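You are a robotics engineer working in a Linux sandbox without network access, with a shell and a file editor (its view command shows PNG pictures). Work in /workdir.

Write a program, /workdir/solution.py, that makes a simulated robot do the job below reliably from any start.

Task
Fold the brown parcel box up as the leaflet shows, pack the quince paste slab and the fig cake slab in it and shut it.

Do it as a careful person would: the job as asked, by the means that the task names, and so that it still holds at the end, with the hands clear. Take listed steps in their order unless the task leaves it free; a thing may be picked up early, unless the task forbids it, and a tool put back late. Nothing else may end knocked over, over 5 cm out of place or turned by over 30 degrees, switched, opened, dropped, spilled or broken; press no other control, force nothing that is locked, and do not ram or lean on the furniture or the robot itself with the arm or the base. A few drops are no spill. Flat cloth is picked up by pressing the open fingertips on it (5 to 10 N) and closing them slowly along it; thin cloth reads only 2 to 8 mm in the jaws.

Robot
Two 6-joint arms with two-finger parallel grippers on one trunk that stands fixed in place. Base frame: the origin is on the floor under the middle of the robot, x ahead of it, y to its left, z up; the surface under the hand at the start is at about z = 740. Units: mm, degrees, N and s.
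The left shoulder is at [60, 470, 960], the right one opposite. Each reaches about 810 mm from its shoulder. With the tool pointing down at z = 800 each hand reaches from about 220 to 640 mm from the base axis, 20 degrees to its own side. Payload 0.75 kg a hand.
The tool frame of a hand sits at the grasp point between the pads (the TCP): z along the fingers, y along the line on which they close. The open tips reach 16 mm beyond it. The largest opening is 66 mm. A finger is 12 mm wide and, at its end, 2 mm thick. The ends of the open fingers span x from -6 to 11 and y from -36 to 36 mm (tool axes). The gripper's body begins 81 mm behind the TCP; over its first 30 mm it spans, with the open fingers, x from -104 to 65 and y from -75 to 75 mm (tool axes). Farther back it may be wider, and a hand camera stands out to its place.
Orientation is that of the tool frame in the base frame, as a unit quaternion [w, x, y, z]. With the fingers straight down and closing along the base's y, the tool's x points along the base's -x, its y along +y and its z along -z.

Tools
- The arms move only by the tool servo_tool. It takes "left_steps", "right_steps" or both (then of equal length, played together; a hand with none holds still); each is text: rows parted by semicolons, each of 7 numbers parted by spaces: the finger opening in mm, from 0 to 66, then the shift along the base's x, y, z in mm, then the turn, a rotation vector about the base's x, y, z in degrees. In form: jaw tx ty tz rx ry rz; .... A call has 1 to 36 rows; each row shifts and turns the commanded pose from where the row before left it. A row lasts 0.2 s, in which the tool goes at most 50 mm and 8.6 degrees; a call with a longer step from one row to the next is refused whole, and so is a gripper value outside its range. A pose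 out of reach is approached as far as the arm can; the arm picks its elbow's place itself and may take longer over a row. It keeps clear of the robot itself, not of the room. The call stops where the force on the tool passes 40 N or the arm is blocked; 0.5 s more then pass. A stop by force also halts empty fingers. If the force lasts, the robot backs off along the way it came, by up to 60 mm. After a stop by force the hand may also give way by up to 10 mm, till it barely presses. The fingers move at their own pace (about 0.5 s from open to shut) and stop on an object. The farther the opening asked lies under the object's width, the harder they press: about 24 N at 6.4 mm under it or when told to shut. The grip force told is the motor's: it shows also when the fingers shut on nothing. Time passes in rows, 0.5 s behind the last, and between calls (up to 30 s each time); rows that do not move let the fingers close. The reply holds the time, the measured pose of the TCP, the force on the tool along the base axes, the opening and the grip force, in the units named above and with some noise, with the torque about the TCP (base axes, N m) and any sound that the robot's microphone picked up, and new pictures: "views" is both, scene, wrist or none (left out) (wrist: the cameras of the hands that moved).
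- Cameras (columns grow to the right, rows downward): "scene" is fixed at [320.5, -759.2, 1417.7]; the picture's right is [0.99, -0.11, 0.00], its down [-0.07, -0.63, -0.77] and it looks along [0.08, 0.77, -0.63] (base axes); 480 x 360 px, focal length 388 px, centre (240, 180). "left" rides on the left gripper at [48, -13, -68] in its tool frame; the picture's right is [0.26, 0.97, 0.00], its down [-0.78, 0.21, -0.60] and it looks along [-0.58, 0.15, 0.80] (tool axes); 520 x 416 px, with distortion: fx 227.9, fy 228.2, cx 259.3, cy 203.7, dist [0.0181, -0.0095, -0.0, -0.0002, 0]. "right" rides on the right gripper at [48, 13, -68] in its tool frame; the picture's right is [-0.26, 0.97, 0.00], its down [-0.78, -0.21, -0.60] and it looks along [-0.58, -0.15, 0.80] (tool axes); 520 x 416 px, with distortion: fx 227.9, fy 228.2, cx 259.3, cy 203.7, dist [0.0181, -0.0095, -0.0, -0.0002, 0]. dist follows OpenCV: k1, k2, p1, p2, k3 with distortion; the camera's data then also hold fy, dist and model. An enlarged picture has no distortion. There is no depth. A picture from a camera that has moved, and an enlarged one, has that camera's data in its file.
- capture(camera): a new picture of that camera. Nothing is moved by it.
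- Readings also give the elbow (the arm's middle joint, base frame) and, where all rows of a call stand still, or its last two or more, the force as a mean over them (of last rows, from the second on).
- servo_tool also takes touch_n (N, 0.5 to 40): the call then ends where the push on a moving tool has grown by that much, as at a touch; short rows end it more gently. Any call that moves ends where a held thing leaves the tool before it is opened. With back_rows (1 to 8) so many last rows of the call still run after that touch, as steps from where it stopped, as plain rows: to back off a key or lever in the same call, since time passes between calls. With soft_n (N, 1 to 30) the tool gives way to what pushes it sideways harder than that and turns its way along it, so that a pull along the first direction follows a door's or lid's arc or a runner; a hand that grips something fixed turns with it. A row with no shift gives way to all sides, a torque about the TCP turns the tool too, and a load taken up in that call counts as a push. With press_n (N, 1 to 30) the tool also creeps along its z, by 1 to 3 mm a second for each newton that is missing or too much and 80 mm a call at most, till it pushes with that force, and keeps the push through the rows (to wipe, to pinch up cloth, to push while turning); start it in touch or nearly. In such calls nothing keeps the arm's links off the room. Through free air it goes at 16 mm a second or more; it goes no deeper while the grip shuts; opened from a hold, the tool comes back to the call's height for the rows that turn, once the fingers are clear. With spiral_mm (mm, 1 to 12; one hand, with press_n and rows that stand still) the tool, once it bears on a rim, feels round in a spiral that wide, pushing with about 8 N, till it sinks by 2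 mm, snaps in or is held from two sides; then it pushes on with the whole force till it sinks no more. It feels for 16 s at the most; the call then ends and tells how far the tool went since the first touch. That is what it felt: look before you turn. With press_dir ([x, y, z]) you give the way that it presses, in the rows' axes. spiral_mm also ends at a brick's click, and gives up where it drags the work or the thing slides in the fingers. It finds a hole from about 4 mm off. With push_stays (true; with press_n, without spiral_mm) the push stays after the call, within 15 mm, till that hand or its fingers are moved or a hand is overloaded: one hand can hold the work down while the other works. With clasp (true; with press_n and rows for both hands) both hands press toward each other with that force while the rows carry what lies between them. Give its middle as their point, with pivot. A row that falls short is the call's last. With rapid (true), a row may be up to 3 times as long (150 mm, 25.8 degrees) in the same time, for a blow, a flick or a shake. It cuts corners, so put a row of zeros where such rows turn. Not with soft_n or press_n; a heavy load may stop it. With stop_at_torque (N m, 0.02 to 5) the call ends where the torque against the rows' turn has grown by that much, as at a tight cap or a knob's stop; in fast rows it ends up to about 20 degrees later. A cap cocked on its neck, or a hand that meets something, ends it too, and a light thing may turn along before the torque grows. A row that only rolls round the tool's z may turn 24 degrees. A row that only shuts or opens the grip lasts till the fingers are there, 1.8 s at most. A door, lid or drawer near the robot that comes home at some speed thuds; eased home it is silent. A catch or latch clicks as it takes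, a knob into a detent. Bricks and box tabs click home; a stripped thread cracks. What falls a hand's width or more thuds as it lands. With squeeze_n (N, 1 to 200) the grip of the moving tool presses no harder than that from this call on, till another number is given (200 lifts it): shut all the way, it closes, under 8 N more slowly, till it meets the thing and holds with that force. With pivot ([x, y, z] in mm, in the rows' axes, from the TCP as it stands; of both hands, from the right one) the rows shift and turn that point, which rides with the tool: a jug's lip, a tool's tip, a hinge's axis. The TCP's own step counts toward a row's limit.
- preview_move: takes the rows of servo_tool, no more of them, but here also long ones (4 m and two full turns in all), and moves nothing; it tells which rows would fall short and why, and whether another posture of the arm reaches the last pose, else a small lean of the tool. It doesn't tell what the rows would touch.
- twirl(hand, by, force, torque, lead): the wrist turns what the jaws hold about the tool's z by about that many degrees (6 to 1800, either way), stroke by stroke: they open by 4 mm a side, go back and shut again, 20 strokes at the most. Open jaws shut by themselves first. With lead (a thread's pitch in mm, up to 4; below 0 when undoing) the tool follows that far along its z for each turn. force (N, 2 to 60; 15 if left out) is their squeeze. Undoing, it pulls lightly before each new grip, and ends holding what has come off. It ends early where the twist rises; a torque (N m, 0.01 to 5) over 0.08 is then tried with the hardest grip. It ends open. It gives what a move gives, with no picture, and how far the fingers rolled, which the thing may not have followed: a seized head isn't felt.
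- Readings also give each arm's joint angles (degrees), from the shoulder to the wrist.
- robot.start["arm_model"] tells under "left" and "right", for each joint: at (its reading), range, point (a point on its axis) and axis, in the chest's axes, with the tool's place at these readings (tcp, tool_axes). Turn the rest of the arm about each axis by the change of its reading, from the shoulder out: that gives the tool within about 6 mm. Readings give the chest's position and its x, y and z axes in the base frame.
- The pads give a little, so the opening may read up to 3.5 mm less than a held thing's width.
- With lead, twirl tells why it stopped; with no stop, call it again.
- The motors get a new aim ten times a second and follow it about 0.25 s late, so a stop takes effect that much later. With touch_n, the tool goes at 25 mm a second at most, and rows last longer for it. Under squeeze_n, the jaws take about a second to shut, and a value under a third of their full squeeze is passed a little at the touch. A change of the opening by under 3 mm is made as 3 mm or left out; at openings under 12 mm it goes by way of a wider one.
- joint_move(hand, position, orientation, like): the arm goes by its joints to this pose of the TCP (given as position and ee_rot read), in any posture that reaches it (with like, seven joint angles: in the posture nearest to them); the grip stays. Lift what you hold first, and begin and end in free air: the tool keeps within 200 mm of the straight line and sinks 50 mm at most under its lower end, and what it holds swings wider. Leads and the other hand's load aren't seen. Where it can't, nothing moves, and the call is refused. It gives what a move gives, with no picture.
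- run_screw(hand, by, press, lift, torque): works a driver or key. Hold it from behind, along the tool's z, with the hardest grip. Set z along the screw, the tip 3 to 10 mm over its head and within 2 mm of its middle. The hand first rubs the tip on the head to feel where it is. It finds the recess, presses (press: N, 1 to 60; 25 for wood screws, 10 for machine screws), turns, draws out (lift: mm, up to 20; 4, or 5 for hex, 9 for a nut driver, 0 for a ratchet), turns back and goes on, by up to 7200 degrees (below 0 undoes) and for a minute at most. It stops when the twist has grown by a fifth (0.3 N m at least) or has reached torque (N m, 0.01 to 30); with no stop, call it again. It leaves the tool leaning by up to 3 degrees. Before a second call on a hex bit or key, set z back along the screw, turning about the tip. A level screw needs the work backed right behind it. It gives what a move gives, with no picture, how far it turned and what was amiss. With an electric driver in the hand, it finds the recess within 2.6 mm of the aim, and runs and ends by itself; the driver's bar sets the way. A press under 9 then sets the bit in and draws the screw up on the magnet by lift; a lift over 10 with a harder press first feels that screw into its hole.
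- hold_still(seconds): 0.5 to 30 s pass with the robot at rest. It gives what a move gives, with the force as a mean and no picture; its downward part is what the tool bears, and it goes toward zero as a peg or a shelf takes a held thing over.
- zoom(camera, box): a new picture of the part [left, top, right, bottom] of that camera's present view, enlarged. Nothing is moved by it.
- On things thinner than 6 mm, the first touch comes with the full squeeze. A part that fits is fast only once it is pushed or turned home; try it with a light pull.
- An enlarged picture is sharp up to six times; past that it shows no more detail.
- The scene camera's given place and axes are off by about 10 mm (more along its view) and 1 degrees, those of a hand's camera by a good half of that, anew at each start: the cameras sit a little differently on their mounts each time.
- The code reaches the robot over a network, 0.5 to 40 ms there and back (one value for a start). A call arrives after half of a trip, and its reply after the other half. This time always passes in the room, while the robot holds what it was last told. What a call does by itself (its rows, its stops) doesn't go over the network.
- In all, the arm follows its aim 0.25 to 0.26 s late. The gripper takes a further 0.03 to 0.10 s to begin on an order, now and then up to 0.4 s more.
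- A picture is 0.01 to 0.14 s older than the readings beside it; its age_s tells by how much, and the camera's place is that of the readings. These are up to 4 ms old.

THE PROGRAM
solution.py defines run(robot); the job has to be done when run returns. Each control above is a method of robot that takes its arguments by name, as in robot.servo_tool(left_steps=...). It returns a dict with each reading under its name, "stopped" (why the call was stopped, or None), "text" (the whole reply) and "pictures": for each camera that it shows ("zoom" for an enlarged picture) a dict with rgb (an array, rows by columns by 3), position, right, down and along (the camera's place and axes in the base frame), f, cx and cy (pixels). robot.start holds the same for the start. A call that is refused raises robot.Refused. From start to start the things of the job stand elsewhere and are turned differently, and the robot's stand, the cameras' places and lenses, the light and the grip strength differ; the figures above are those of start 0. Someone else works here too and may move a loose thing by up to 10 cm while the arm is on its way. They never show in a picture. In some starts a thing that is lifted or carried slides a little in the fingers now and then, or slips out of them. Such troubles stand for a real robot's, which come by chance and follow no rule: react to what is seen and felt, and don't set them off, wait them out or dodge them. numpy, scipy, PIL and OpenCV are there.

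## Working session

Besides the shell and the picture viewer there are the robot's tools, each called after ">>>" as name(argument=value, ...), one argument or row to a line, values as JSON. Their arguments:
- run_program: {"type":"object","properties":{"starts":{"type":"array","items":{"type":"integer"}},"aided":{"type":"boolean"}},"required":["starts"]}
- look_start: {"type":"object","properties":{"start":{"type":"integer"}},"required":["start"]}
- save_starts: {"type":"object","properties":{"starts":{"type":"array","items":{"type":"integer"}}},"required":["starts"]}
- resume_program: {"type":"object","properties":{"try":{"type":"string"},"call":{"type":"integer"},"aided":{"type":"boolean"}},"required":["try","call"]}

Start 0 reads:
t: 0.0
left_position: [399.1, 220.6, 1026.7]
left_ee_rot: [-0.006, 0.0, 1.0, 0.004]
left_ft_force: [-0.5, -0.6, 0.2]
left_torque: [-0.01, -0.02, 0.03]
left_opening: 65.9
left_gripper_force: 0.1
left_joint angles: [36.3, 12.7, 0.0, 79.8, 0.0, 88.4, 36.3]
left_elbow: [159.9, 396.1, 1238.9]
right_position: [324.3, -142.9, 1031.7]
right_ee_rot: [-0.003, -0.001, 1.0, -0.004]
right_ft_force: [1.1, 0.3, 0.4]
right_torque: [-0.03, 0.02, 0.04]
right_opening: 65.9
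right_gripper_force: 0.0
right_joint angles: [51.1, 12.5, 0.0, 79.2, 0.0, 89.0, 51.0]
right_elbow: [136.9, -374.1, 1239.9]
chest position: [0.0, -0.1, 960.2]
chest axes: [[1.0, 0.0, 0.0], [0.0, 1.0, 0.0], [0.0, 0.0, 1.0]]
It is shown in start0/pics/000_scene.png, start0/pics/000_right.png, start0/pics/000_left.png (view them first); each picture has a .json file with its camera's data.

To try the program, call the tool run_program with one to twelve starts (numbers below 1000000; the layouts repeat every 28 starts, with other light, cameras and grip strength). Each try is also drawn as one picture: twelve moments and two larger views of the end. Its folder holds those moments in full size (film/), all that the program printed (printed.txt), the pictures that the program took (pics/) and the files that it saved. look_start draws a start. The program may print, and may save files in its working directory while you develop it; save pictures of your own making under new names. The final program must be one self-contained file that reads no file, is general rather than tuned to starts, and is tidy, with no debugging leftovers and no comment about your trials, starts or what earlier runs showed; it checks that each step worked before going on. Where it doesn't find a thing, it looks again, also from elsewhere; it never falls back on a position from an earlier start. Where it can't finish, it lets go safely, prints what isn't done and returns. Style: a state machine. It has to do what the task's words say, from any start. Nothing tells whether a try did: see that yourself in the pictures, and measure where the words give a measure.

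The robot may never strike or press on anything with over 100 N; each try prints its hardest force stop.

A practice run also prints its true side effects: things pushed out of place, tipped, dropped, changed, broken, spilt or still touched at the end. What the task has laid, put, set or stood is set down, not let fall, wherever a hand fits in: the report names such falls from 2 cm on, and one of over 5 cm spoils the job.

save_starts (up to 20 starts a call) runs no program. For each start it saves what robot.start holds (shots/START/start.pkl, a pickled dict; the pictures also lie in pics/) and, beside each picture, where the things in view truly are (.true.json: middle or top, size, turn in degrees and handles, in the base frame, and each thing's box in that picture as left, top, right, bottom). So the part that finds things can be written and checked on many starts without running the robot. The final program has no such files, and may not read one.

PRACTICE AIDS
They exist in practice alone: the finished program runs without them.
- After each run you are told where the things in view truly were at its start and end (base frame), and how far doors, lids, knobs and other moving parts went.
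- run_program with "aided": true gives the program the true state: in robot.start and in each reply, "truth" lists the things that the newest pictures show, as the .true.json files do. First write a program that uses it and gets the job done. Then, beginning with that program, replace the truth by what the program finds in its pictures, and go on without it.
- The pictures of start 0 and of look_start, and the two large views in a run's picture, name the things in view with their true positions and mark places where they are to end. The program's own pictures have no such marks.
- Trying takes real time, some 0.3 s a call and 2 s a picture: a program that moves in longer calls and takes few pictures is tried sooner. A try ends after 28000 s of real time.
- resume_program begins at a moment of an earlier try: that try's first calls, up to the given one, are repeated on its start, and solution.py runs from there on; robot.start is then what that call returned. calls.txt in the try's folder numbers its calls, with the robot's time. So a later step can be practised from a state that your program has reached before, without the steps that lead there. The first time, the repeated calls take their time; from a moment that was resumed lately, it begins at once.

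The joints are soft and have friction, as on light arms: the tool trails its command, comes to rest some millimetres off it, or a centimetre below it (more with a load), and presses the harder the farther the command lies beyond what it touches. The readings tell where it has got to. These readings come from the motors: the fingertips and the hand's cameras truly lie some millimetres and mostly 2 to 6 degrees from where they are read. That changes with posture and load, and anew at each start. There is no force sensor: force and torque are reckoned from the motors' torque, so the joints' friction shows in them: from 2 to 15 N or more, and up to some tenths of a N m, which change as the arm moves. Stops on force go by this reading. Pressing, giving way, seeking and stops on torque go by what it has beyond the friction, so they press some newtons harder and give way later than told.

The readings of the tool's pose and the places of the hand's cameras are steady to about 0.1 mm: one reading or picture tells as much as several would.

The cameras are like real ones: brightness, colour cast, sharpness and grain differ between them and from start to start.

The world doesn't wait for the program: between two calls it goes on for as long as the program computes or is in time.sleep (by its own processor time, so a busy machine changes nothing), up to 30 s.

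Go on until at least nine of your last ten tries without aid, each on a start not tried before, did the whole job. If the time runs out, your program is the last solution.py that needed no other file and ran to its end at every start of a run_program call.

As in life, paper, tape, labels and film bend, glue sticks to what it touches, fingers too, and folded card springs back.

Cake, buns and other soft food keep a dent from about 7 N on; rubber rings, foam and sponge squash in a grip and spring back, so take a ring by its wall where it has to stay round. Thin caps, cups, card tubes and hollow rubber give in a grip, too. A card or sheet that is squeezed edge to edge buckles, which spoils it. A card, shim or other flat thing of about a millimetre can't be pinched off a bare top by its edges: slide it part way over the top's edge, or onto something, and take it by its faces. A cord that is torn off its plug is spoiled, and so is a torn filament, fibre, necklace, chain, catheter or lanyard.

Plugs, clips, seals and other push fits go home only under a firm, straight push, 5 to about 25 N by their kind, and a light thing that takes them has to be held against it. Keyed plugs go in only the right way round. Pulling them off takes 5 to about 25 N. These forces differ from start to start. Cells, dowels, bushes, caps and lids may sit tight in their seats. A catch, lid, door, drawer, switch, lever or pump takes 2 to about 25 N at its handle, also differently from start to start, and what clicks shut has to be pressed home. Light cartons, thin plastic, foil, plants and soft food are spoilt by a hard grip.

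```bash
cd /workdir; ls -laR . | head -60; cat start0/pics/*.json; nproc; free -g; python3 -c "import cv2, scipy, numpy, PIL; print(cv2.__version__, scipy.__version__, numpy.__version__)"
```

```text
.:
total 16
drwxr-xr-x  4 agent agent 4096 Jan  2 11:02 .
drwxr-xr-x 22 root  root  4096 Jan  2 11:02 ..
drwxr-xr-x  2 agent agent 4096 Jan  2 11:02 pics
drwxr-xr-x  3 agent agent 4096 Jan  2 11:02 start0

./pics:
total 8
drwxr-xr-x 2 agent agent 4096 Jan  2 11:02 .
drwxr-xr-x 4 agent agent 4096 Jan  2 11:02 ..

./start0:
total 12
drwxr-xr-x 3 agent agent 4096 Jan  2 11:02 .
drwxr-xr-x 4 agent agent 4096 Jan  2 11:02 ..
drwxr-xr-x 2 agent agent 4096 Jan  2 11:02 pics

./start0/pics:
total 820
drwxr-xr-x 2 agent agent   4096 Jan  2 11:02 .
drwxr-xr-x 3 agent agent   4096 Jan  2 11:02 ..
-rw-r--r-- 1 agent agent    272 Jan  1  1970 000_left.json
-rw-r--r-- 1 agent agent 253529 Jan  1  1970 000_left.png
-rw-r--r-- 1 agent agent    274 Jan  1  1970 000_right.json
-rw-r--r-- 1 agent agent 289835 Jan  1  1970 000_right.png
-rw-r--r-- 1 agent agent    195 Jan  1  1970 000_scene.json
-rw-r--r-- 1 agent agent 273747 Jan  1  1970 000_scene.png
{"position": [351.0, 207.7, 1094.0], "right": [-0.2568, 0.9664, 0.0122], "down": [0.7825, 0.2005, 0.5894], "along": [0.5672, 0.161, -0.8077], "f": 227.9, "cx": 259.3, "cy": 203.7, "fy": 228.2, "dist": [0.0181, -0.0095, -0.0, -0.0002, 0], "model": "radial", "age_s": 0.099}{"position": [277.8, -129.5, 1099.9], "right": [0.2536, 0.9673, -0.01], "down": [0.7803, -0.1984, 0.5931], "along": [0.5717, -0.1581, -0.8051], "f": 227.9, "cx": 259.3, "cy": 203.7, "fy": 228.2, "dist": [0.0181, -0.0095, -0.0, -0.0002, 0], "model": "radial", "age_s": 0.101}{"position": [320.5, -759.2, 1417.7], "right": [0.9944, -0.1058, 0.0], "down": [-0.0671, -0.6307, -0.7731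], "along": [0.0818, 0.7688, -0.6343], "f": 387.9, "cx": 240.0, "cy": 180.0, "age_s": 0.1}2
               total        used        free      shared  buff/cache   available
Mem:               3           0           3           0           0           3
Swap:              0           0           0
4.12.0 1.16.1 2.3.5
```

View /workdir/start0/pics/000_scene.png

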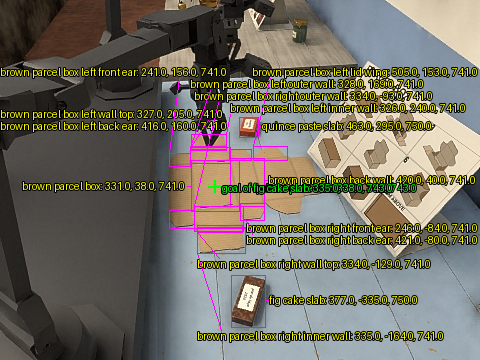

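View /workdir/start0/pics/000_right.png

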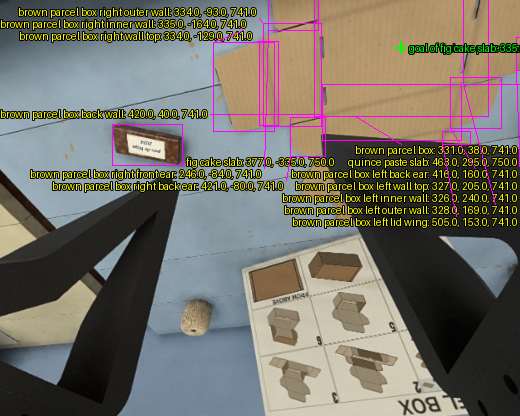

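View /workdir/start0/pics/000_left.png

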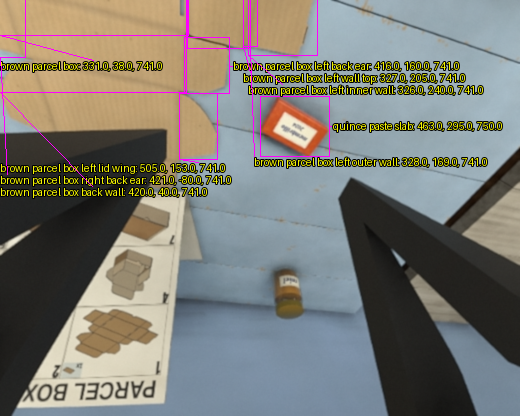

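>>> save_starts(
  starts=[0,1,2,3,4,5,6,7,8,9,10,11,12,13],
)

```text
shots/0: start.pkl, pics/000_scene.true.json, pics/000_right.true.json, pics/000_left.true.json
shots/1: start.pkl, pics/000_scene.true.json, pics/000_right.true.json, pics/000_left.true.json
shots/2: start.pkl, pics/000_scene.true.json, pics/000_right.true.json, pics/000_left.true.json
shots/3: start.pkl, pics/000_scene.true.json, pics/000_right.true.json, pics/000_left.true.json
shots/4: start.pkl, pics/000_scene.true.json, pics/000_right.true.json, pics/000_left.true.json
shots/5: start.pkl, pics/000_scene.true.json, pics/000_right.true.json, pics/000_left.true.json
shots/6: start.pkl, pics/000_scene.true.json, pics/000_right.true.json, pics/000_left.true.json
shots/7: start.pkl, pics/000_scene.true.json, pics/000_right.true.json, pics/000_left.true.json
shots/8: start.pkl, pics/000_scene.true.json, pics/000_right.true.json, pics/000_left.true.json
shots/9: start.pkl, pics/000_scene.true.json, pics/000_right.true.json, pics/000_left.true.json
shots/10: start.pkl, pics/000_scene.true.json, pics/000_right.true.json, pics/000_left.true.json
shots/11: start.pkl, pics/000_scene.true.json, pics/000_right.true.json, pics/000_left.true.json
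shots/12: start.pkl, pics/000_scene.true.json, pics/000_right.true.json, pics/000_left.true.json
shots/13: start.pkl, pics/000_scene.true.json, pics/000_right.true.json, pics/000_left.true.json
```

```bash
cd /workdir; ls shots/0 shots/0/pics; python3 -c "
import json,pickle
for c in ['scene','right','left']:
    d=json.load(open(f'shots/0/pics/000_{c}.true.json'))
    print(c)
    if isinstance(d,list):
        for x in d: print(x)
    else: print(json.dumps(d,indent=0))
s=pickle.load(open('shots/0/start.pkl','rb'))
for k,v in s.items():
    if k!='pictures': print(k,':',v)
print({c:{k:(v if k!='rgb' else v.shape) for k,v in p.items()} for c,p in s['pictures'].items()})
"
```

```text
shots/0:
pics
start.pkl

shots/0/pics:
000_left.json
000_left.png
000_left.true.json
000_right.json
000_right.png
000_right.true.json
000_scene.json
000_scene.png
000_scene.true.json
scene
{
"time_s": 0.0,
"things": [
{
"name": "brown parcel box",
"centre": [
331.0,
38.0,
741.0
],
"size": [
196.0,
113.0,
3.0
],
"yaw": -89.0,
"tilt": 0,
"foot_top_z": [
740.0,
743.0
],
"box": [
191,
160,
239,
211
]
},
{
"name": "quince paste slab",
"centre": [
463.0,
295.0,
750.0
],
"size": [
88.0,
50.0,
21.0
],
"yaw": -106.0,
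"tilt": 0,
"foot_top_z": [
740.0,
761.0
],
"box": [
239,
117,
258,
137
]
},
{
"name": "brown parcel box inside",
"top": [
335.0,
38.0,
743.0
],
"size": [
152.0,
86.0
],
"yaw": -89.0
},
{
"name": "fig cake slab",
"centre": [
377.0,
-335.0,
750.0
],
"size": [
100.0,
44.0,
20.0
],
"yaw": -114.0,
"tilt": 0,
"foot_top_z": [
740.0,
760.0
],
"box": [
231,
275,
265,
327
]
},
{
"name": "brown parcel box left back ear",
"centre": [
416.0,
160.0,
741.0
],
"handles": [
[
411.0,
179.0,
741.0
]
],
"moves": "turns",
"axis": [
1.0,
0.02,
0.0
],
"pivot": [
418.0,
135.0,
741.0
],
"now": 0.0,
"shut_open": [
90.0,
0.0
],
"box": [
229,
149,
251,
160
]
},
{
"name": "brown parcel box right wall top",
"centre": [
334.0,
-129.0,
741.0
],
"moves": "turns",
"axis": [
-1.0,
-0.02,
0.0
],
"pivot": [
334.0,
-125.0,
741.0
],
"now": 0.0,
"shut_open": [
90.0,
0.0
],
"box": [
197,
225,
242,
232
]
},
{
"name": "brown parcel box right inner wall",
"centre": [
335.0,
-164.0,
741.0
],
"handles": [
[
336.0,
-188.0,
741.0
]
],
"moves": "turns",
"axis": [
-1.0,
-0.02,
0.0
],
"pivot": [
334.0,
-132.0,
741.0
],
"now": 0.0,
"shut_open": [
90.0,
0.0
],
"box": [
197,
227,
245,
253
]
},
{
"name": "brown parcel box left wall top",
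"centre": [
327.0,
205.0,
741.0
],
"moves": "turns",
"axis": [
1.0,
0.02,
0.0
],
"pivot": [
327.0,
201.0,
741.0
],
"now": 0.0,
"shut_open": [
90.0,
0.0
],
"box": [
191,
146,
226,
150
]
},
{
"name": "brown parcel box left inner wall",
"centre": [
326.0,
240.0,
741.0
],
"handles": [
[
326.0,
265.0,
741.0
]
],
"moves": "turns",
"axis": [
1.0,
0.02,
0.0
],
"pivot": [
327.0,
208.0,
741.0
],
"now": 0.0,
"shut_open": [
90.0,
0.0
],
"box": [
191,
134,
226,
149
]
},
{
"name": "brown parcel box right outer wall",
"centre": [
334.0,
-93.0,
741.0
],
"moves": "turns",
"axis": [
-1.0,
-0.02,
0.0
],
"pivot": [
333.0,
-60.0,
741.0
],
"now": -0.0,
"shut_open": [
90.0,
0.0
],
"box": [
194,
206,
243,
231
]
},
{
"name": "brown parcel box left outer wall",
"centre": [
328.0,
169.0,
741.0
],
"moves": "turns",
"axis": [
1.0,
0.02,
0.0
],
"pivot": [
329.0,
136.0,
741.0
],
"now": -0.0,
"shut_open": [
90.0,
0.0
],
"box": [
190,
147,
230,
163
]
},
{
"name": "brown parcel box right front ear",
"centre": [
246.0,
-84.0,
741.0
],
"handles": [
[
250.0,
-103.0,
741.0
]
],
"moves": "turns",
"axis": [
-1.0,
-0.02,
0.0
],
"pivot": [
243.0,
-59.0,
741.0
],
"now": -0.0,
"shut_open": [
90.0,
0.0
],
"box": [
169,
210,
194,
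228
]
},
{
"name": "brown parcel box left lid wing",
"centre": [
505.0,
153.0,
741.0
],
"handles": [
[
516.0,
177.0,
741.0
]
],
"moves": "turns",
"axis": [
1.0,
0.02,
0.0
],
"pivot": [
504.0,
129.0,
741.0
],
"now": 0.0,
"shut_open": [
90.0,
0.0
],
"box": [
253,
146,
287,
160
]
},
{
"name": "brown parcel box right back ear",
"centre": [
421.0,
-80.0,
741.0
],
"handles": [
[
418.0,
-99.0,
741.0
]
],
"moves": "turns",
"axis": [
-1.0,
-0.02,
0.0
],
"pivot": [
423.0,
-55.0,
741.0
],
"now": 0.0,
"shut_open": [
90.0,
0.0
],
"box": [
240,
203,
264,
220
]
},
{
"name": "brown parcel box left front ear",
"centre": [
241.0,
156.0,
741.0
],
"handles": [
[
244.0,
176.0,
741.0
]
],
"moves": "turns",
"axis": [
1.0,
0.02,
0.0
],
"pivot": [
239.0,
131.0,
741.0
],
"now": -0.0,
"shut_open": [
90.0,
0.0
],
"box": [
169,
153,
190,
166
]
},
{
"name": "brown parcel box back wall",
"centre": [
420.0,
40.0,
741.0
],
"moves": "turns",
"axis": [
0.02,
-1.0,
0.0
],
"pivot": [
387.0,
39.0,
741.0
],
"now": -0.0,
"shut_open": [
90.0,
0.0
],
"box": [
230,
158,
264,
206
]
}
]
}
right
{
"time_s": 0.0,
"things": [
{
"name": "brown parcel box",
"centre": [
331.0,
38.0,
741.0
],
"size": [
196.0,
113.0,
3.0
],
"yaw": -89.0,
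"tilt": 0,
"foot_top_z": [
740.0,
743.0
],
"box": [
314,
-14,
488,
116
]
},
{
"name": "quince paste slab",
"centre": [
463.0,
295.0,
750.0
],
"size": [
88.0,
50.0,
21.0
],
"yaw": -106.0,
"tilt": 0,
"foot_top_z": [
740.0,
761.0
],
"box": [
522,
120,
529,
133
]
},
{
"name": "brown parcel box inside",
"top": [
335.0,
38.0,
743.0
],
"size": [
152.0,
86.0
],
"yaw": -89.0
},
{
"name": "fig cake slab",
"centre": [
377.0,
-335.0,
750.0
],
"size": [
100.0,
44.0,
20.0
],
"yaw": -114.0,
"tilt": 0,
"foot_top_z": [
740.0,
760.0
],
"box": [
112,
124,
182,
165
]
},
{
"name": "brown parcel box left back ear",
"centre": [
416.0,
160.0,
741.0
],
"handles": [
[
411.0,
179.0,
741.0
]
],
"moves": "turns",
"axis": [
1.0,
0.02,
0.0
],
"pivot": [
418.0,
135.0,
741.0
],
"now": 0.0,
"shut_open": [
90.0,
0.0
],
"box": [
450,
77,
501,
128
]
},
{
"name": "brown parcel box right wall top",
"centre": [
334.0,
-129.0,
741.0
],
"moves": "turns",
"axis": [
-1.0,
-0.02,
0.0
],
"pivot": [
334.0,
-125.0,
741.0
],
"now": 0.0,
"shut_open": [
90.0,
0.0
],
"box": [
259,
41,
278,
125
]
},
{
"name": "brown parcel box right inner wall",
"centre": [
335.0,
-164.0,
741.0
],
"handles": [
[
336.0,
-188.0,
741.0
]
],
"moves": "turns",
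"axis": [
-1.0,
-0.02,
0.0
],
"pivot": [
334.0,
-132.0,
741.0
],
"now": 0.0,
"shut_open": [
90.0,
0.0
],
"box": [
213,
42,
274,
131
]
},
{
"name": "brown parcel box left wall top",
"centre": [
327.0,
205.0,
741.0
],
"moves": "turns",
"axis": [
1.0,
0.02,
0.0
],
"pivot": [
327.0,
201.0,
741.0
],
"now": 0.0,
"shut_open": [
90.0,
0.0
],
"box": [
516,
37,
528,
70
]
},
{
"name": "brown parcel box left inner wall",
"centre": [
326.0,
240.0,
741.0
],
"handles": [
[
326.0,
265.0,
741.0
]
],
"moves": "turns",
"axis": [
1.0,
0.02,
0.0
],
"pivot": [
327.0,
208.0,
741.0
],
"now": 0.0,
"shut_open": [
90.0,
0.0
],
"box": [
521,
52,
528,
68
]
},
{
"name": "brown parcel box right outer wall",
"centre": [
334.0,
-93.0,
741.0
],
"moves": "turns",
"axis": [
-1.0,
-0.02,
0.0
],
"pivot": [
333.0,
-60.0,
741.0
],
"now": -0.0,
"shut_open": [
90.0,
0.0
],
"box": [
263,
23,
321,
126
]
},
{
"name": "brown parcel box left outer wall",
"centre": [
328.0,
169.0,
741.0
],
"moves": "turns",
"axis": [
1.0,
0.02,
0.0
],
"pivot": [
329.0,
136.0,
741.0
],
"now": -0.0,
"shut_open": [
90.0,
0.0
],
"box": [
463,
-13,
528,
84
]
},
{
"name": "brown parcel box right front ear",
"centre": [
246.0,
-84.0,
741.0
],
"handles": [
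[
250.0,
-103.0,
741.0
]
],
"moves": "turns",
"axis": [
-1.0,
-0.02,
0.0
],
"pivot": [
243.0,
-59.0,
741.0
],
"now": -0.0,
"shut_open": [
90.0,
0.0
],
"box": [
268,
-14,
318,
30
]
},
{
"name": "brown parcel box left lid wing",
"centre": [
505.0,
153.0,
741.0
],
"handles": [
[
516.0,
177.0,
741.0
]
],
"moves": "turns",
"axis": [
1.0,
0.02,
0.0
],
"pivot": [
504.0,
129.0,
741.0
],
"now": 0.0,
"shut_open": [
90.0,
0.0
],
"box": [
442,
131,
470,
144
]
},
{
"name": "brown parcel box right back ear",
"centre": [
421.0,
-80.0,
741.0
],
"handles": [
[
418.0,
-99.0,
741.0
]
],
"moves": "turns",
"axis": [
-1.0,
-0.02,
0.0
],
"pivot": [
423.0,
-55.0,
741.0
],
"now": 0.0,
"shut_open": [
90.0,
0.0
],
"box": [
290,
117,
325,
156
]
},
{
"name": "brown parcel box left front ear",
"centre": [
241.0,
156.0,
741.0
],
"handles": [
[
244.0,
176.0,
741.0
]
],
"moves": "turns",
"axis": [
1.0,
0.02,
0.0
],
"pivot": [
239.0,
131.0,
741.0
],
"now": -0.0,
"shut_open": [
90.0,
0.0
]
},
{
"name": "brown parcel box back wall",
"centre": [
420.0,
40.0,
741.0
],
"moves": "turns",
"axis": [
0.02,
-1.0,
0.0
],
"pivot": [
387.0,
39.0,
741.0
],
"now": -0.0,
"shut_open": [
90.0,
0.0
],
"box": [
322,
84,
461,
140
]
}
]
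}
left
{
"time_s": 0.0,
"things": [
{
"name": "brown parcel box",
"centre": [
331.0,
38.0,
741.0
],
"size": [
196.0,
113.0,
3.0
],
"yaw": -89.0,
"tilt": 0,
"foot_top_z": [
740.0,
743.0
],
"box": [
-1,
-14,
188,
35
]
},
{
"name": "quince paste slab",
"centre": [
463.0,
295.0,
750.0
],
"size": [
88.0,
50.0,
21.0
],
"yaw": -106.0,
"tilt": 0,
"foot_top_z": [
740.0,
761.0
],
"box": [
260,
96,
329,
156
]
},
{
"name": "brown parcel box inside",
"top": [
335.0,
38.0,
743.0
],
"size": [
152.0,
86.0
],
"yaw": -89.0
},
{
"name": "fig cake slab",
"centre": [
377.0,
-335.0,
750.0
],
"size": [
100.0,
44.0,
20.0
],
"yaw": -114.0,
"tilt": 0,
"foot_top_z": [
740.0,
760.0
]
},
{
"name": "brown parcel box left back ear",
"centre": [
416.0,
160.0,
741.0
],
"handles": [
[
411.0,
179.0,
741.0
]
],
"moves": "turns",
"axis": [
1.0,
0.02,
0.0
],
"pivot": [
418.0,
135.0,
741.0
],
"now": 0.0,
"shut_open": [
90.0,
0.0
],
"box": [
184,
37,
229,
93
]
},
{
"name": "brown parcel box right wall top",
"centre": [
334.0,
-129.0,
741.0
],
"moves": "turns",
"axis": [
-1.0,
-0.02,
0.0
],
"pivot": [
334.0,
-125.0,
741.0
],
"now": 0.0,
"shut_open": [
90.0,
0.0
]
},
{
"name": "brown parcel box right inner wall",
"centre": [
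335.0,
-164.0,
741.0
],
"handles": [
[
336.0,
-188.0,
741.0
]
],
"moves": "turns",
"axis": [
-1.0,
-0.02,
0.0
],
"pivot": [
334.0,
-132.0,
741.0
],
"now": 0.0,
"shut_open": [
90.0,
0.0
]
},
{
"name": "brown parcel box left wall top",
"centre": [
327.0,
205.0,
741.0
],
"moves": "turns",
"axis": [
1.0,
0.02,
0.0
],
"pivot": [
327.0,
201.0,
741.0
],
"now": 0.0,
"shut_open": [
90.0,
0.0
],
"box": [
243,
-14,
257,
46
]
},
{
"name": "brown parcel box left inner wall",
"centre": [
326.0,
240.0,
741.0
],
"handles": [
[
326.0,
265.0,
741.0
]
],
"moves": "turns",
"axis": [
1.0,
0.02,
0.0
],
"pivot": [
327.0,
208.0,
741.0
],
"now": 0.0,
"shut_open": [
90.0,
0.0
],
"box": [
248,
-14,
317,
55
]
},
{
"name": "brown parcel box right outer wall",
"centre": [
334.0,
-93.0,
741.0
],
"moves": "turns",
"axis": [
-1.0,
-0.02,
0.0
],
"pivot": [
333.0,
-60.0,
741.0
],
"now": -0.0,
"shut_open": [
90.0,
0.0
]
},
{
"name": "brown parcel box left outer wall",
"centre": [
328.0,
169.0,
741.0
],
"moves": "turns",
"axis": [
1.0,
0.02,
0.0
],
"pivot": [
329.0,
136.0,
741.0
],
"now": -0.0,
"shut_open": [
90.0,
0.0
],
"box": [
187,
-14,
250,
48
]
},
{
"name": "brown parcel box right front ear",
"centre": [
246.0,
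-84.0,
741.0
],
"handles": [
[
250.0,
-103.0,
741.0
]
],
"moves": "turns",
"axis": [
-1.0,
-0.02,
0.0
],
"pivot": [
243.0,
-59.0,
741.0
],
"now": -0.0,
"shut_open": [
90.0,
0.0
]
},
{
"name": "brown parcel box left lid wing",
"centre": [
505.0,
153.0,
741.0
],
"handles": [
[
516.0,
177.0,
741.0
]
],
"moves": "turns",
"axis": [
1.0,
0.02,
0.0
],
"pivot": [
504.0,
129.0,
741.0
],
"now": 0.0,
"shut_open": [
90.0,
0.0
],
"box": [
179,
93,
217,
159
]
},
{
"name": "brown parcel box right back ear",
"centre": [
421.0,
-80.0,
741.0
],
"handles": [
[
418.0,
-99.0,
741.0
]
],
"moves": "turns",
"axis": [
-1.0,
-0.02,
0.0
],
"pivot": [
423.0,
-55.0,
741.0
],
"now": 0.0,
"shut_open": [
90.0,
0.0
],
"box": [
-10,
-11,
25,
57
]
},
{
"name": "brown parcel box left front ear",
"centre": [
241.0,
156.0,
741.0
],
"handles": [
[
244.0,
176.0,
741.0
]
],
"moves": "turns",
"axis": [
1.0,
0.02,
0.0
],
"pivot": [
239.0,
131.0,
741.0
],
"now": -0.0,
"shut_open": [
90.0,
0.0
]
},
{
"name": "brown parcel box back wall",
"centre": [
420.0,
40.0,
741.0
],
"moves": "turns",
"axis": [
0.02,
-1.0,
0.0
],
"pivot": [
387.0,
39.0,
741.0
],
"now": -0.0,
"shut_open": [
90.0,
0.0
],
"box": [
-1,
-14,
186,
92
]
}
]
}
stopped : None
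text : t: 0.0
left_position: [399.1, 220.6, 1026.7]
left_ee_rot: [-0.006, 0.0, 1.0, 0.004]
left_ft_force: [-0.5, -0.6, 0.2]
left_torque: [-0.01, -0.02, 0.03]
left_opening: 65.9
left_gripper_force: 0.1
left_joint angles: [36.3, 12.7, 0.0, 79.8, 0.0, 88.4, 36.3]
left_elbow: [159.9, 396.1, 1238.9]
right_position: [324.3, -142.9, 1031.7]
right_ee_rot: [-0.003, -0.001, 1.0, -0.004]
right_ft_force: [1.1, 0.3, 0.4]
right_torque: [-0.03, 0.02, 0.04]
right_opening: 65.9
right_gripper_force: 0.0
right_joint angles: [51.1, 12.5, 0.0, 79.2, 0.0, 89.0, 51.0]
right_elbow: [136.9, -374.1, 1239.9]
chest position: [0.0, -0.1, 960.2]
chest axes: [[1.0, 0.0, 0.0], [0.0, 1.0, 0.0], [0.0, 0.0, 1.0]]
t : 0.0
left_position : [399.1, 220.6, 1026.7]
left_ee_rot : [-0.006, 0.0, 1.0, 0.004]
left_ft_force : [-0.5, -0.6, 0.2]
left_torque : [-0.01, -0.02, 0.03]
left_opening : 65.9
left_gripper_force : 0.1
left_joint angles : [36.3, 12.7, 0.0, 79.8, 0.0, 88.4, 36.3]
left_elbow : [159.9, 396.1, 1238.9]
right_position : [324.3, -142.9, 1031.7]
right_ee_rot : [-0.003, -0.001, 1.0, -0.004]
right_ft_force : [1.1, 0.3, 0.4]
right_torque : [-0.03, 0.02, 0.04]
right_opening : 65.9
right_gripper_force : 0.0
right_joint angles : [51.1, 12.5, 0.0, 79.2, 0.0, 89.0, 51.0]
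right_elbow : [136.9, -374.1, 1239.9]
chest position : [0.0, -0.1, 960.2]
chest axes : [[1.0, 0.0, 0.0], [0.0, 1.0, 0.0], [0.0, 0.0, 1.0]]
arm_model : {'left': {'at': [36.33, 12.74, 0.0, 79.77, 0.0, 88.37, 36.28], 'range': [[-175.0, 175.0], [-104.0, 70.0], [0.0, 0.0], [2.0, 178.0], [-175.0, 175.0], [-105.0, 126.0], [-175.0, 175.0]], 'point': [[60.0, 470.0, -48.1], [60.0, 470.0, 0.0], [60.0, 470.0, 0.0], [160.1, 396.4, 279.5], [321.1, 278.0, 270.7], [401.5, 218.8, 266.3], [400.2, 219.8, 161.6]], 'axis': [[0.0, 0.0, -1.0], [0.5924, 0.8056, 0.0], [0.0, 0.0, 0.0], [0.5924, 0.8056, 0.0], [-0.8048, 0.5919, 0.0438], [0.5924, 0.8056, -0.0001], [0.0124, -0.009, 0.9999]], 'slides': [False, False, False, False, False, False, False], 'tcp': [399.1, 220.6, 66.6], 'tool_axes': [[-0.9999, 0.0, 0.0116], [0.0001, 1.0, 0.009], [-0.0116, 0.009, -0.9999]]}, 'right': {'at': [51.07, 12.51, 0.0, 79.15, 0.02, 89.03, 50.96], 'range': [[-175.0, 175.0], [-104.0, 70.0], [0.0, 0.0], [2.0, 178.0], [-175.0, 175.0], [-105.0, 126.0], [-175.0, 175.0]], 'point': [[60.0, -470.0, -48.0], [60.0, -470.0, 0.0], [60.0, -470.0, 0.0], [137.4, -374.2, 280.0], [263.0, -218.7, 274.2], [325.8, -141.0, 271.3], [325.0, -141.9, 166.6]], 'axis': [[0.0, 0.0, 1.0], [-0.7779, 0.6284, 0.0], [0.0, 0.0, 0.0], [-0.7779, 0.6284, 0.0], [0.6281, 0.7776, -0.0289], [-0.7779, 0.6284, 0.0004], [-0.0078, -0.0091, -0.9999]], 'slides': [False, False, False, False, False, False, False], 'tcp': [324.3, -142.8, 71.6], 'tool_axes': [[-1.0, -0.0011, 0.0071], [-0.0011, 1.0, -0.0091], [-0.007, -0.0091, -0.9999]]}}
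{'scene': {'position': array([ 320.5, -759.2, 1417.7]), 'right': array([ 0.9944, -0.1058,  0.    ]), 'down': array([-0.0671, -0.6307, -0.7731]), 'along': array([ 0.0818,  0.7688, -0.6343]), 'f': 387.9, 'cx': 240.0, 'cy': 180.0, 'age_s': 0.1, 'rgb': (360, 480, 3)}, 'right': {'position': array([ 277.8, -129.5, 1099.9]), 'right': array([ 0.2536,  0.9673, -0.01  ]), 'down': array([ 0.7803, -0.1984,  0.5931]), 'along': array([ 0.5717, -0.1581, -0.8051]), 'f': 227.9, 'cx': 259.3, 'cy': 203.7, 'fy': 228.2, 'dist': array([ 0.0181, -0.0095, -0.    , -0.0002,  0.    ]), 'model': 'radial', 'age_s': 0.101, 'rgb': (416, 520, 3)}, 'left': {'position': array([ 351. ,  207.7, 1094. ]), 'right': array([-0.2568,  0.9664,  0.0122]), 'down': array([0.7825, 0.2005, 0.5894]), 'along': array([ 0.5672,  0.161 , -0.8077]), 'f': 227.9, 'cx': 259.3, 'cy': 203.7, 'fy': 228.2, 'dist': array([ 0.0181, -0.0095, -0.    , -0.0002,  0.    ]), 'model': 'radial', 'age_s': 0.099, 'rgb': (416, 520, 3)}}
```

>>> save_starts(
  starts=[14,15,16,17,18,19,20,21,22,23,24,25,26,27],
)

```text
shots/14: start.pkl, pics/000_scene.true.json, pics/000_right.true.json, pics/000_left.true.json
shots/15: start.pkl, pics/000_scene.true.json, pics/000_right.true.json, pics/000_left.true.json
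shots/16: start.pkl, pics/000_scene.true.json, pics/000_right.true.json, pics/000_left.true.json
shots/17: start.pkl, pics/000_scene.true.json, pics/000_right.true.json, pics/000_left.true.json
shots/18: start.pkl, pics/000_scene.true.json, pics/000_right.true.json, pics/000_left.true.json
shots/19: start.pkl, pics/000_scene.true.json, pics/000_right.true.json, pics/000_left.true.json
shots/20: start.pkl, pics/000_scene.true.json, pics/000_right.true.json, pics/000_left.true.json
shots/21: start.pkl, pics/000_scene.true.json, pics/000_right.true.json, pics/000_left.true.json
shots/22: start.pkl, pics/000_scene.true.json, pics/000_right.true.json, pics/000_left.true.json
shots/23: start.pkl, pics/000_scene.true.json, pics/000_right.true.json, pics/000_left.true.json
shots/24: start.pkl, pics/000_scene.true.json, pics/000_right.true.json, pics/000_left.true.json
shots/25: start.pkl, pics/000_scene.true.json, pics/000_right.true.json, pics/000_left.true.json
shots/26: start.pkl, pics/000_scene.true.json, pics/000_right.true.json, pics/000_left.true.json
shots/27: start.pkl, pics/000_scene.true.json, pics/000_right.true.json, pics/000_left.true.json
```

```bash
cd /workdir; mkdir -p tools v; cat > tools/summ.py <<'E'
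import json,pickle,numpy as np
from PIL import Image
for s in range(28):
    T={}
    for c in ['scene','right','left']:
        for t in json.load(open(f'shots/{s}/pics/000_{c}.true.json'))['things']: T[t['name']]=t
    st=pickle.load(open(f'shots/{s}/start.pkl','rb'))
    b=T['brown parcel box']
    o=[k for k in T if not k.startswith('brown parcel')]
    print(s,b['centre'],b['size'],b['yaw'],[(k[:6],[int(x) for x in T[k]['centre']],[int(x) for x in T[k]['size']],T[k]['yaw']) for k in o],st['pictures']['scene']['position'].round(),st['chest position'])
W=Image.new('RGB',(480*4,360*4))
for k in range(2):
  for i in range(14):
    s=k*14+i
    W.paste(Image.fromarray(pickle.load(open(f'shots/{s}/start.pkl','rb'))['pictures']['scene']['rgb']),(480*(i%4),360*(i//4)))
  W.save(f'v/scenes{k}.png')
E
python3 tools/summ.py
```

```text
0 [331.0, 38.0, 741.0] [196.0, 113.0, 3.0] -89.0 [('quince', [463, 295, 750], [88, 50, 21], -106.0), ('fig ca', [377, -335, 750], [100, 44, 20], -114.0)] [ 320. -759. 1418.] [0.0, -0.1, 960.2]
1 [334.0, -54.0, 741.0] [196.0, 113.0, 3.0] -87.0 [('quince', [351, 340, 750], [88, 50, 21], 29.0), ('fig ca', [490, -339, 750], [100, 44, 20], -94.0)] [ 192.  727. 1403.] [0.1, -0.1, 960.0]
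2 [335.0, 85.0, 741.0] [196.0, 113.0, 3.0] -80.0 [('quince', [418, 397, 750], [88, 50, 21], -151.0), ('fig ca', [507, -219, 750], [100, 44, 20], -39.0)] [-1.000e+00  9.440e+02  1.644e+03] [0.2, -0.2, 960.0]
3 [338.0, -7.0, 741.0] [196.0, 113.0, 3.0] -56.0 [('quince', [312, 343, 750], [88, 50, 21], 80.0), ('fig ca', [529, -360, 750], [100, 44, 20], -68.0)] [ 208. -684. 1514.] [0.0, -0.0, 959.9]
4 [288.0, 38.0, 741.0] [196.0, 113.0, 3.0] -74.0 [('quince', [460, 358, 750], [88, 50, 21], -72.0), ('fig ca', [436, -198, 750], [100, 44, 20], -145.0)] [ 134. 1322. 1859.] [0.1, 0.1, 959.9]
5 [361.0, -56.0, 741.0] [196.0, 113.0, 3.0] -80.0 [('quince', [363, 244, 750], [88, 50, 21], 140.0), ('fig ca', [427, -387, 750], [100, 44, 20], 132.0)] [ 314.  717. 1422.] [-0.1, 0.1, 960.2]
6 [361.0, 84.0, 741.0] [196.0, 113.0, 3.0] -63.0 [('quince', [330, 416, 750], [88, 50, 21], 62.0), ('fig ca', [541, -249, 750], [100, 44, 20], -46.0)] [ 427. -584. 1517.] [-0.0, -0.1, 960.0]
7 [337.0, -35.0, 741.0] [196.0, 113.0, 3.0] -89.0 [('quince', [382, 311, 750], [88, 50, 21], 140.0), ('fig ca', [461, -475, 750], [100, 44, 20], -163.0)] [ 190. -790. 1510.] [-0.1, -0.1, 960.0]
8 [342.0, -113.0, 741.0] [196.0, 113.0, 3.0] -110.0 [('quince', [324, 272, 750], [88, 50, 21], -46.0), ('fig ca', [534, -354, 750], [100, 44, 20], -57.0)] [ 522.  679. 1558.] [-0.1, -0.1, 960.0]
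9 [317.0, -82.0, 741.0] [196.0, 113.0, 3.0] -59.0 [('quince', [500, 290, 750], [88, 50, 21], 91.0), ('fig ca', [474, -324, 750], [100, 44, 20], 59.0)] [ 120. -685. 1399.] [-0.2, -0.1, 959.9]
10 [305.0, -57.0, 741.0] [196.0, 113.0, 3.0] -114.0 [('quince', [380, 377, 750], [88, 50, 21], -146.0), ('fig ca', [490, -332, 750], [100, 44, 20], -150.0)] [ 188. -646. 1488.] [-0.2, 0.1, 959.9]
11 [333.0, -14.0, 741.0] [196.0, 113.0, 3.0] -62.0 [('quince', [578, 254, 750], [88, 50, 21], 175.0), ('fig ca', [482, -347, 750], [100, 44, 20], -5.0)] [ 407.  617. 1413.] [0.0, -0.1, 959.8]
12 [345.0, -56.0, 741.0] [196.0, 113.0, 3.0] -87.0 [('quince', [302, 257, 750], [88, 50, 21], -84.0), ('fig ca', [535, -302, 750], [100, 44, 20], -32.0)] [ 336. -702. 1444.] [0.1, -0.1, 960.1]
13 [275.0, -82.0, 741.0] [196.0, 113.0, 3.0] -109.0 [('quince', [425, 229, 750], [88, 50, 21], 79.0), ('fig ca', [348, -394, 750], [100, 44, 20], -91.0)] [ -848. -1215.  2187.] [-0.1, 0.0, 960.0]
14 [333.0, 41.0, 741.0] [196.0, 113.0, 3.0] -126.0 [('quince', [299, 424, 750], [88, 50, 21], 17.0), ('fig ca', [493, -353, 750], [100, 44, 20], -94.0)] [ 378.  864. 1452.] [0.0, 0.1, 959.8]
15 [339.0, 7.0, 741.0] [196.0, 113.0, 3.0] -101.0 [('quince', [324, 304, 750], [88, 50, 21], 50.0), ('fig ca', [468, -222, 750], [100, 44, 20], 16.0)] [ 289.  715. 1453.] [-0.0, -0.1, 959.9]
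16 [330.0, -39.0, 741.0] [196.0, 113.0, 3.0] -84.0 [('quince', [471, 234, 750], [88, 50, 21], -178.0), ('fig ca', [477, -388, 750], [100, 44, 20], 106.0)] [ 362. -787. 1376.] [0.2, 0.0, 960.1]
17 [328.0, -99.0, 741.0] [196.0, 113.0, 3.0] -92.0 [('quince', [508, 125, 750], [88, 50, 21], 95.0), ('fig ca', [335, -465, 750], [100, 44, 20], 47.0)] [  26. 1080. 1812.] [-0.2, -0.1, 959.9]
18 [334.0, -70.0, 741.0] [196.0, 113.0, 3.0] -63.0 [('quince', [349, 229, 750], [88, 50, 21], -75.0), ('fig ca', [430, -378, 750], [100, 44, 20], -148.0)] [ -57. -498. 1538.] [0.2, 0.0, 960.0]
19 [333.0, -16.0, 741.0] [196.0, 113.0, 3.0] -112.0 [('quince', [436, 269, 750], [88, 50, 21], 130.0), ('fig ca', [301, -351, 750], [100, 44, 20], 148.0)] [ 338. -805. 1426.] [0.1, -0.0, 960.0]
20 [338.0, 68.0, 741.0] [196.0, 113.0, 3.0] -102.0 [('quince', [504, 344, 750], [88, 50, 21], 91.0), ('fig ca', [535, -172, 750], [100, 44, 20], -44.0)] [ 346. -106. 1710.] [-0.0, 0.0, 960.0]
21 [345.0, -21.0, 741.0] [196.0, 113.0, 3.0] -92.0 [('quince', [481, 213, 750], [88, 50, 21], 102.0), ('fig ca', [481, -336, 750], [100, 44, 20], 73.0)] [ 359.  645. 1316.] [0.1, 0.1, 960.0]
22 [347.0, 38.0, 741.0] [196.0, 113.0, 3.0] -72.0 [('quince', [588, 320, 750], [88, 50, 21], 74.0), ('fig ca', [371, -408, 750], [100, 44, 20], -11.0)] [  377. -1124.  1668.] [0.1, -0.0, 960.1]
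23 [309.0, 26.0, 741.0] [196.0, 113.0, 3.0] -67.0 [('quince', [472, 377, 750], [88, 50, 21], 162.0), ('fig ca', [312, -262, 750], [100, 44, 20], 79.0)] [ 416.  779. 1386.] [-0.0, -0.1, 960.0]
24 [321.0, 7.0, 741.0] [196.0, 113.0, 3.0] -102.0 [('quince', [347, 306, 750], [88, 50, 21], -134.0), ('fig ca', [452, -274, 750], [100, 44, 20], -135.0)] [ 207. -663. 1443.] [0.0, 0.1, 960.1]
25 [336.0, -10.0, 741.0] [196.0, 113.0, 3.0] -120.0 [('quince', [440, 335, 750], [88, 50, 21], 20.0), ('fig ca', [566, -344, 750], [100, 44, 20], 138.0)] [ 332.  736. 1926.] [-0.0, 0.0, 959.9]
26 [320.0, -4.0, 741.0] [196.0, 113.0, 3.0] -118.0 [('quince', [451, 351, 750], [88, 50, 21], 135.0), ('fig ca', [587, -351, 750], [100, 44, 20], -100.0)] [ 270. 1270. 1987.] [-0.0, 0.0, 960.0]
27 [293.0, -139.0, 741.0] [196.0, 113.0, 3.0] -99.0 [('quince', [508, 264, 750], [88, 50, 21], 53.0), ('fig ca', [395, -464, 750], [100, 44, 20], 92.0)] [ 173.  586. 1457.] [0.2, 0.1, 960.2]
```

View /workdir/v/scenes0.png

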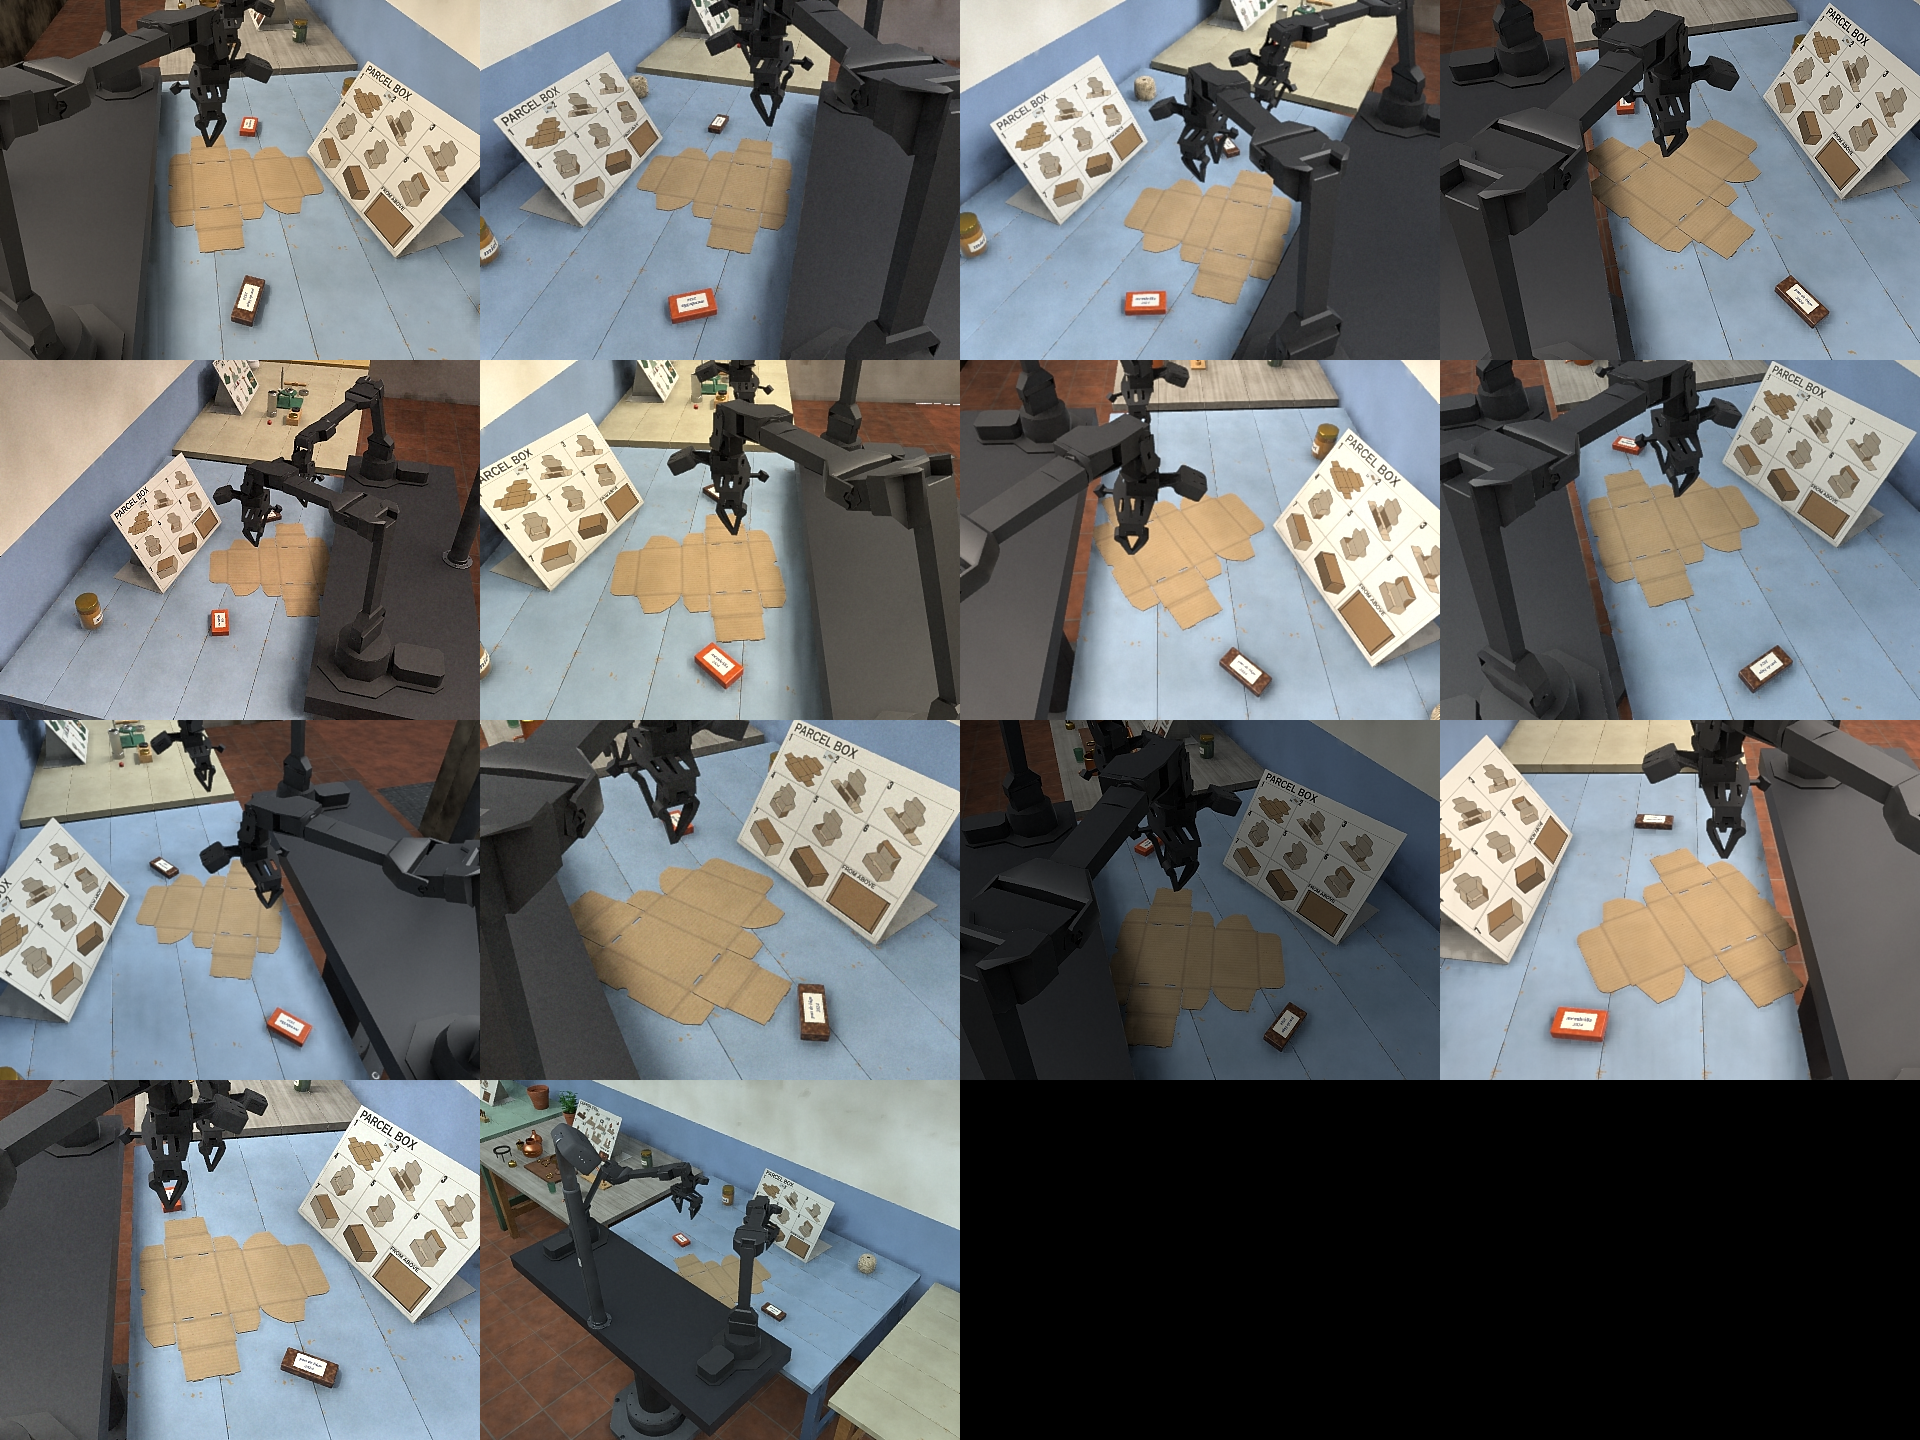

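```bash
cd /workdir; cat > solution.py <<'E'
import numpy as np, pickle
from PIL import Image
def run(robot):
    print([m for m in dir(robot) if not m.startswith('_')])
    r=robot.zoom(camera='scene',box=[300,50,480,260]); print(r['text'])
    print(r['pictures']['zoom']['rgb'].shape, {k:v for k,v in r['pictures']['zoom'].items() if k!='rgb'})
    r=robot.zoom(camera='scene',box=[160,120,330,260])
    r=robot.servo_tool(left_steps='66 0 30 0 0 0 0;'*5+'66 0 0 0 0 0 0', right_steps='66 15 15 5 0 -5 0;'*6,views='both')
    print(r['text'])
    print(r['truth'][:2] if 'truth' in r else None)
    print([t['name'] for t in r['truth']])
    r=robot.servo_tool(right_steps='66 10 15 0 0 -4 0;'*4,views='wrist')
    r=robot.zoom(camera='right',box=[130,80,390,290])
    print(r['text'])
E
```

```text
(no output)
```

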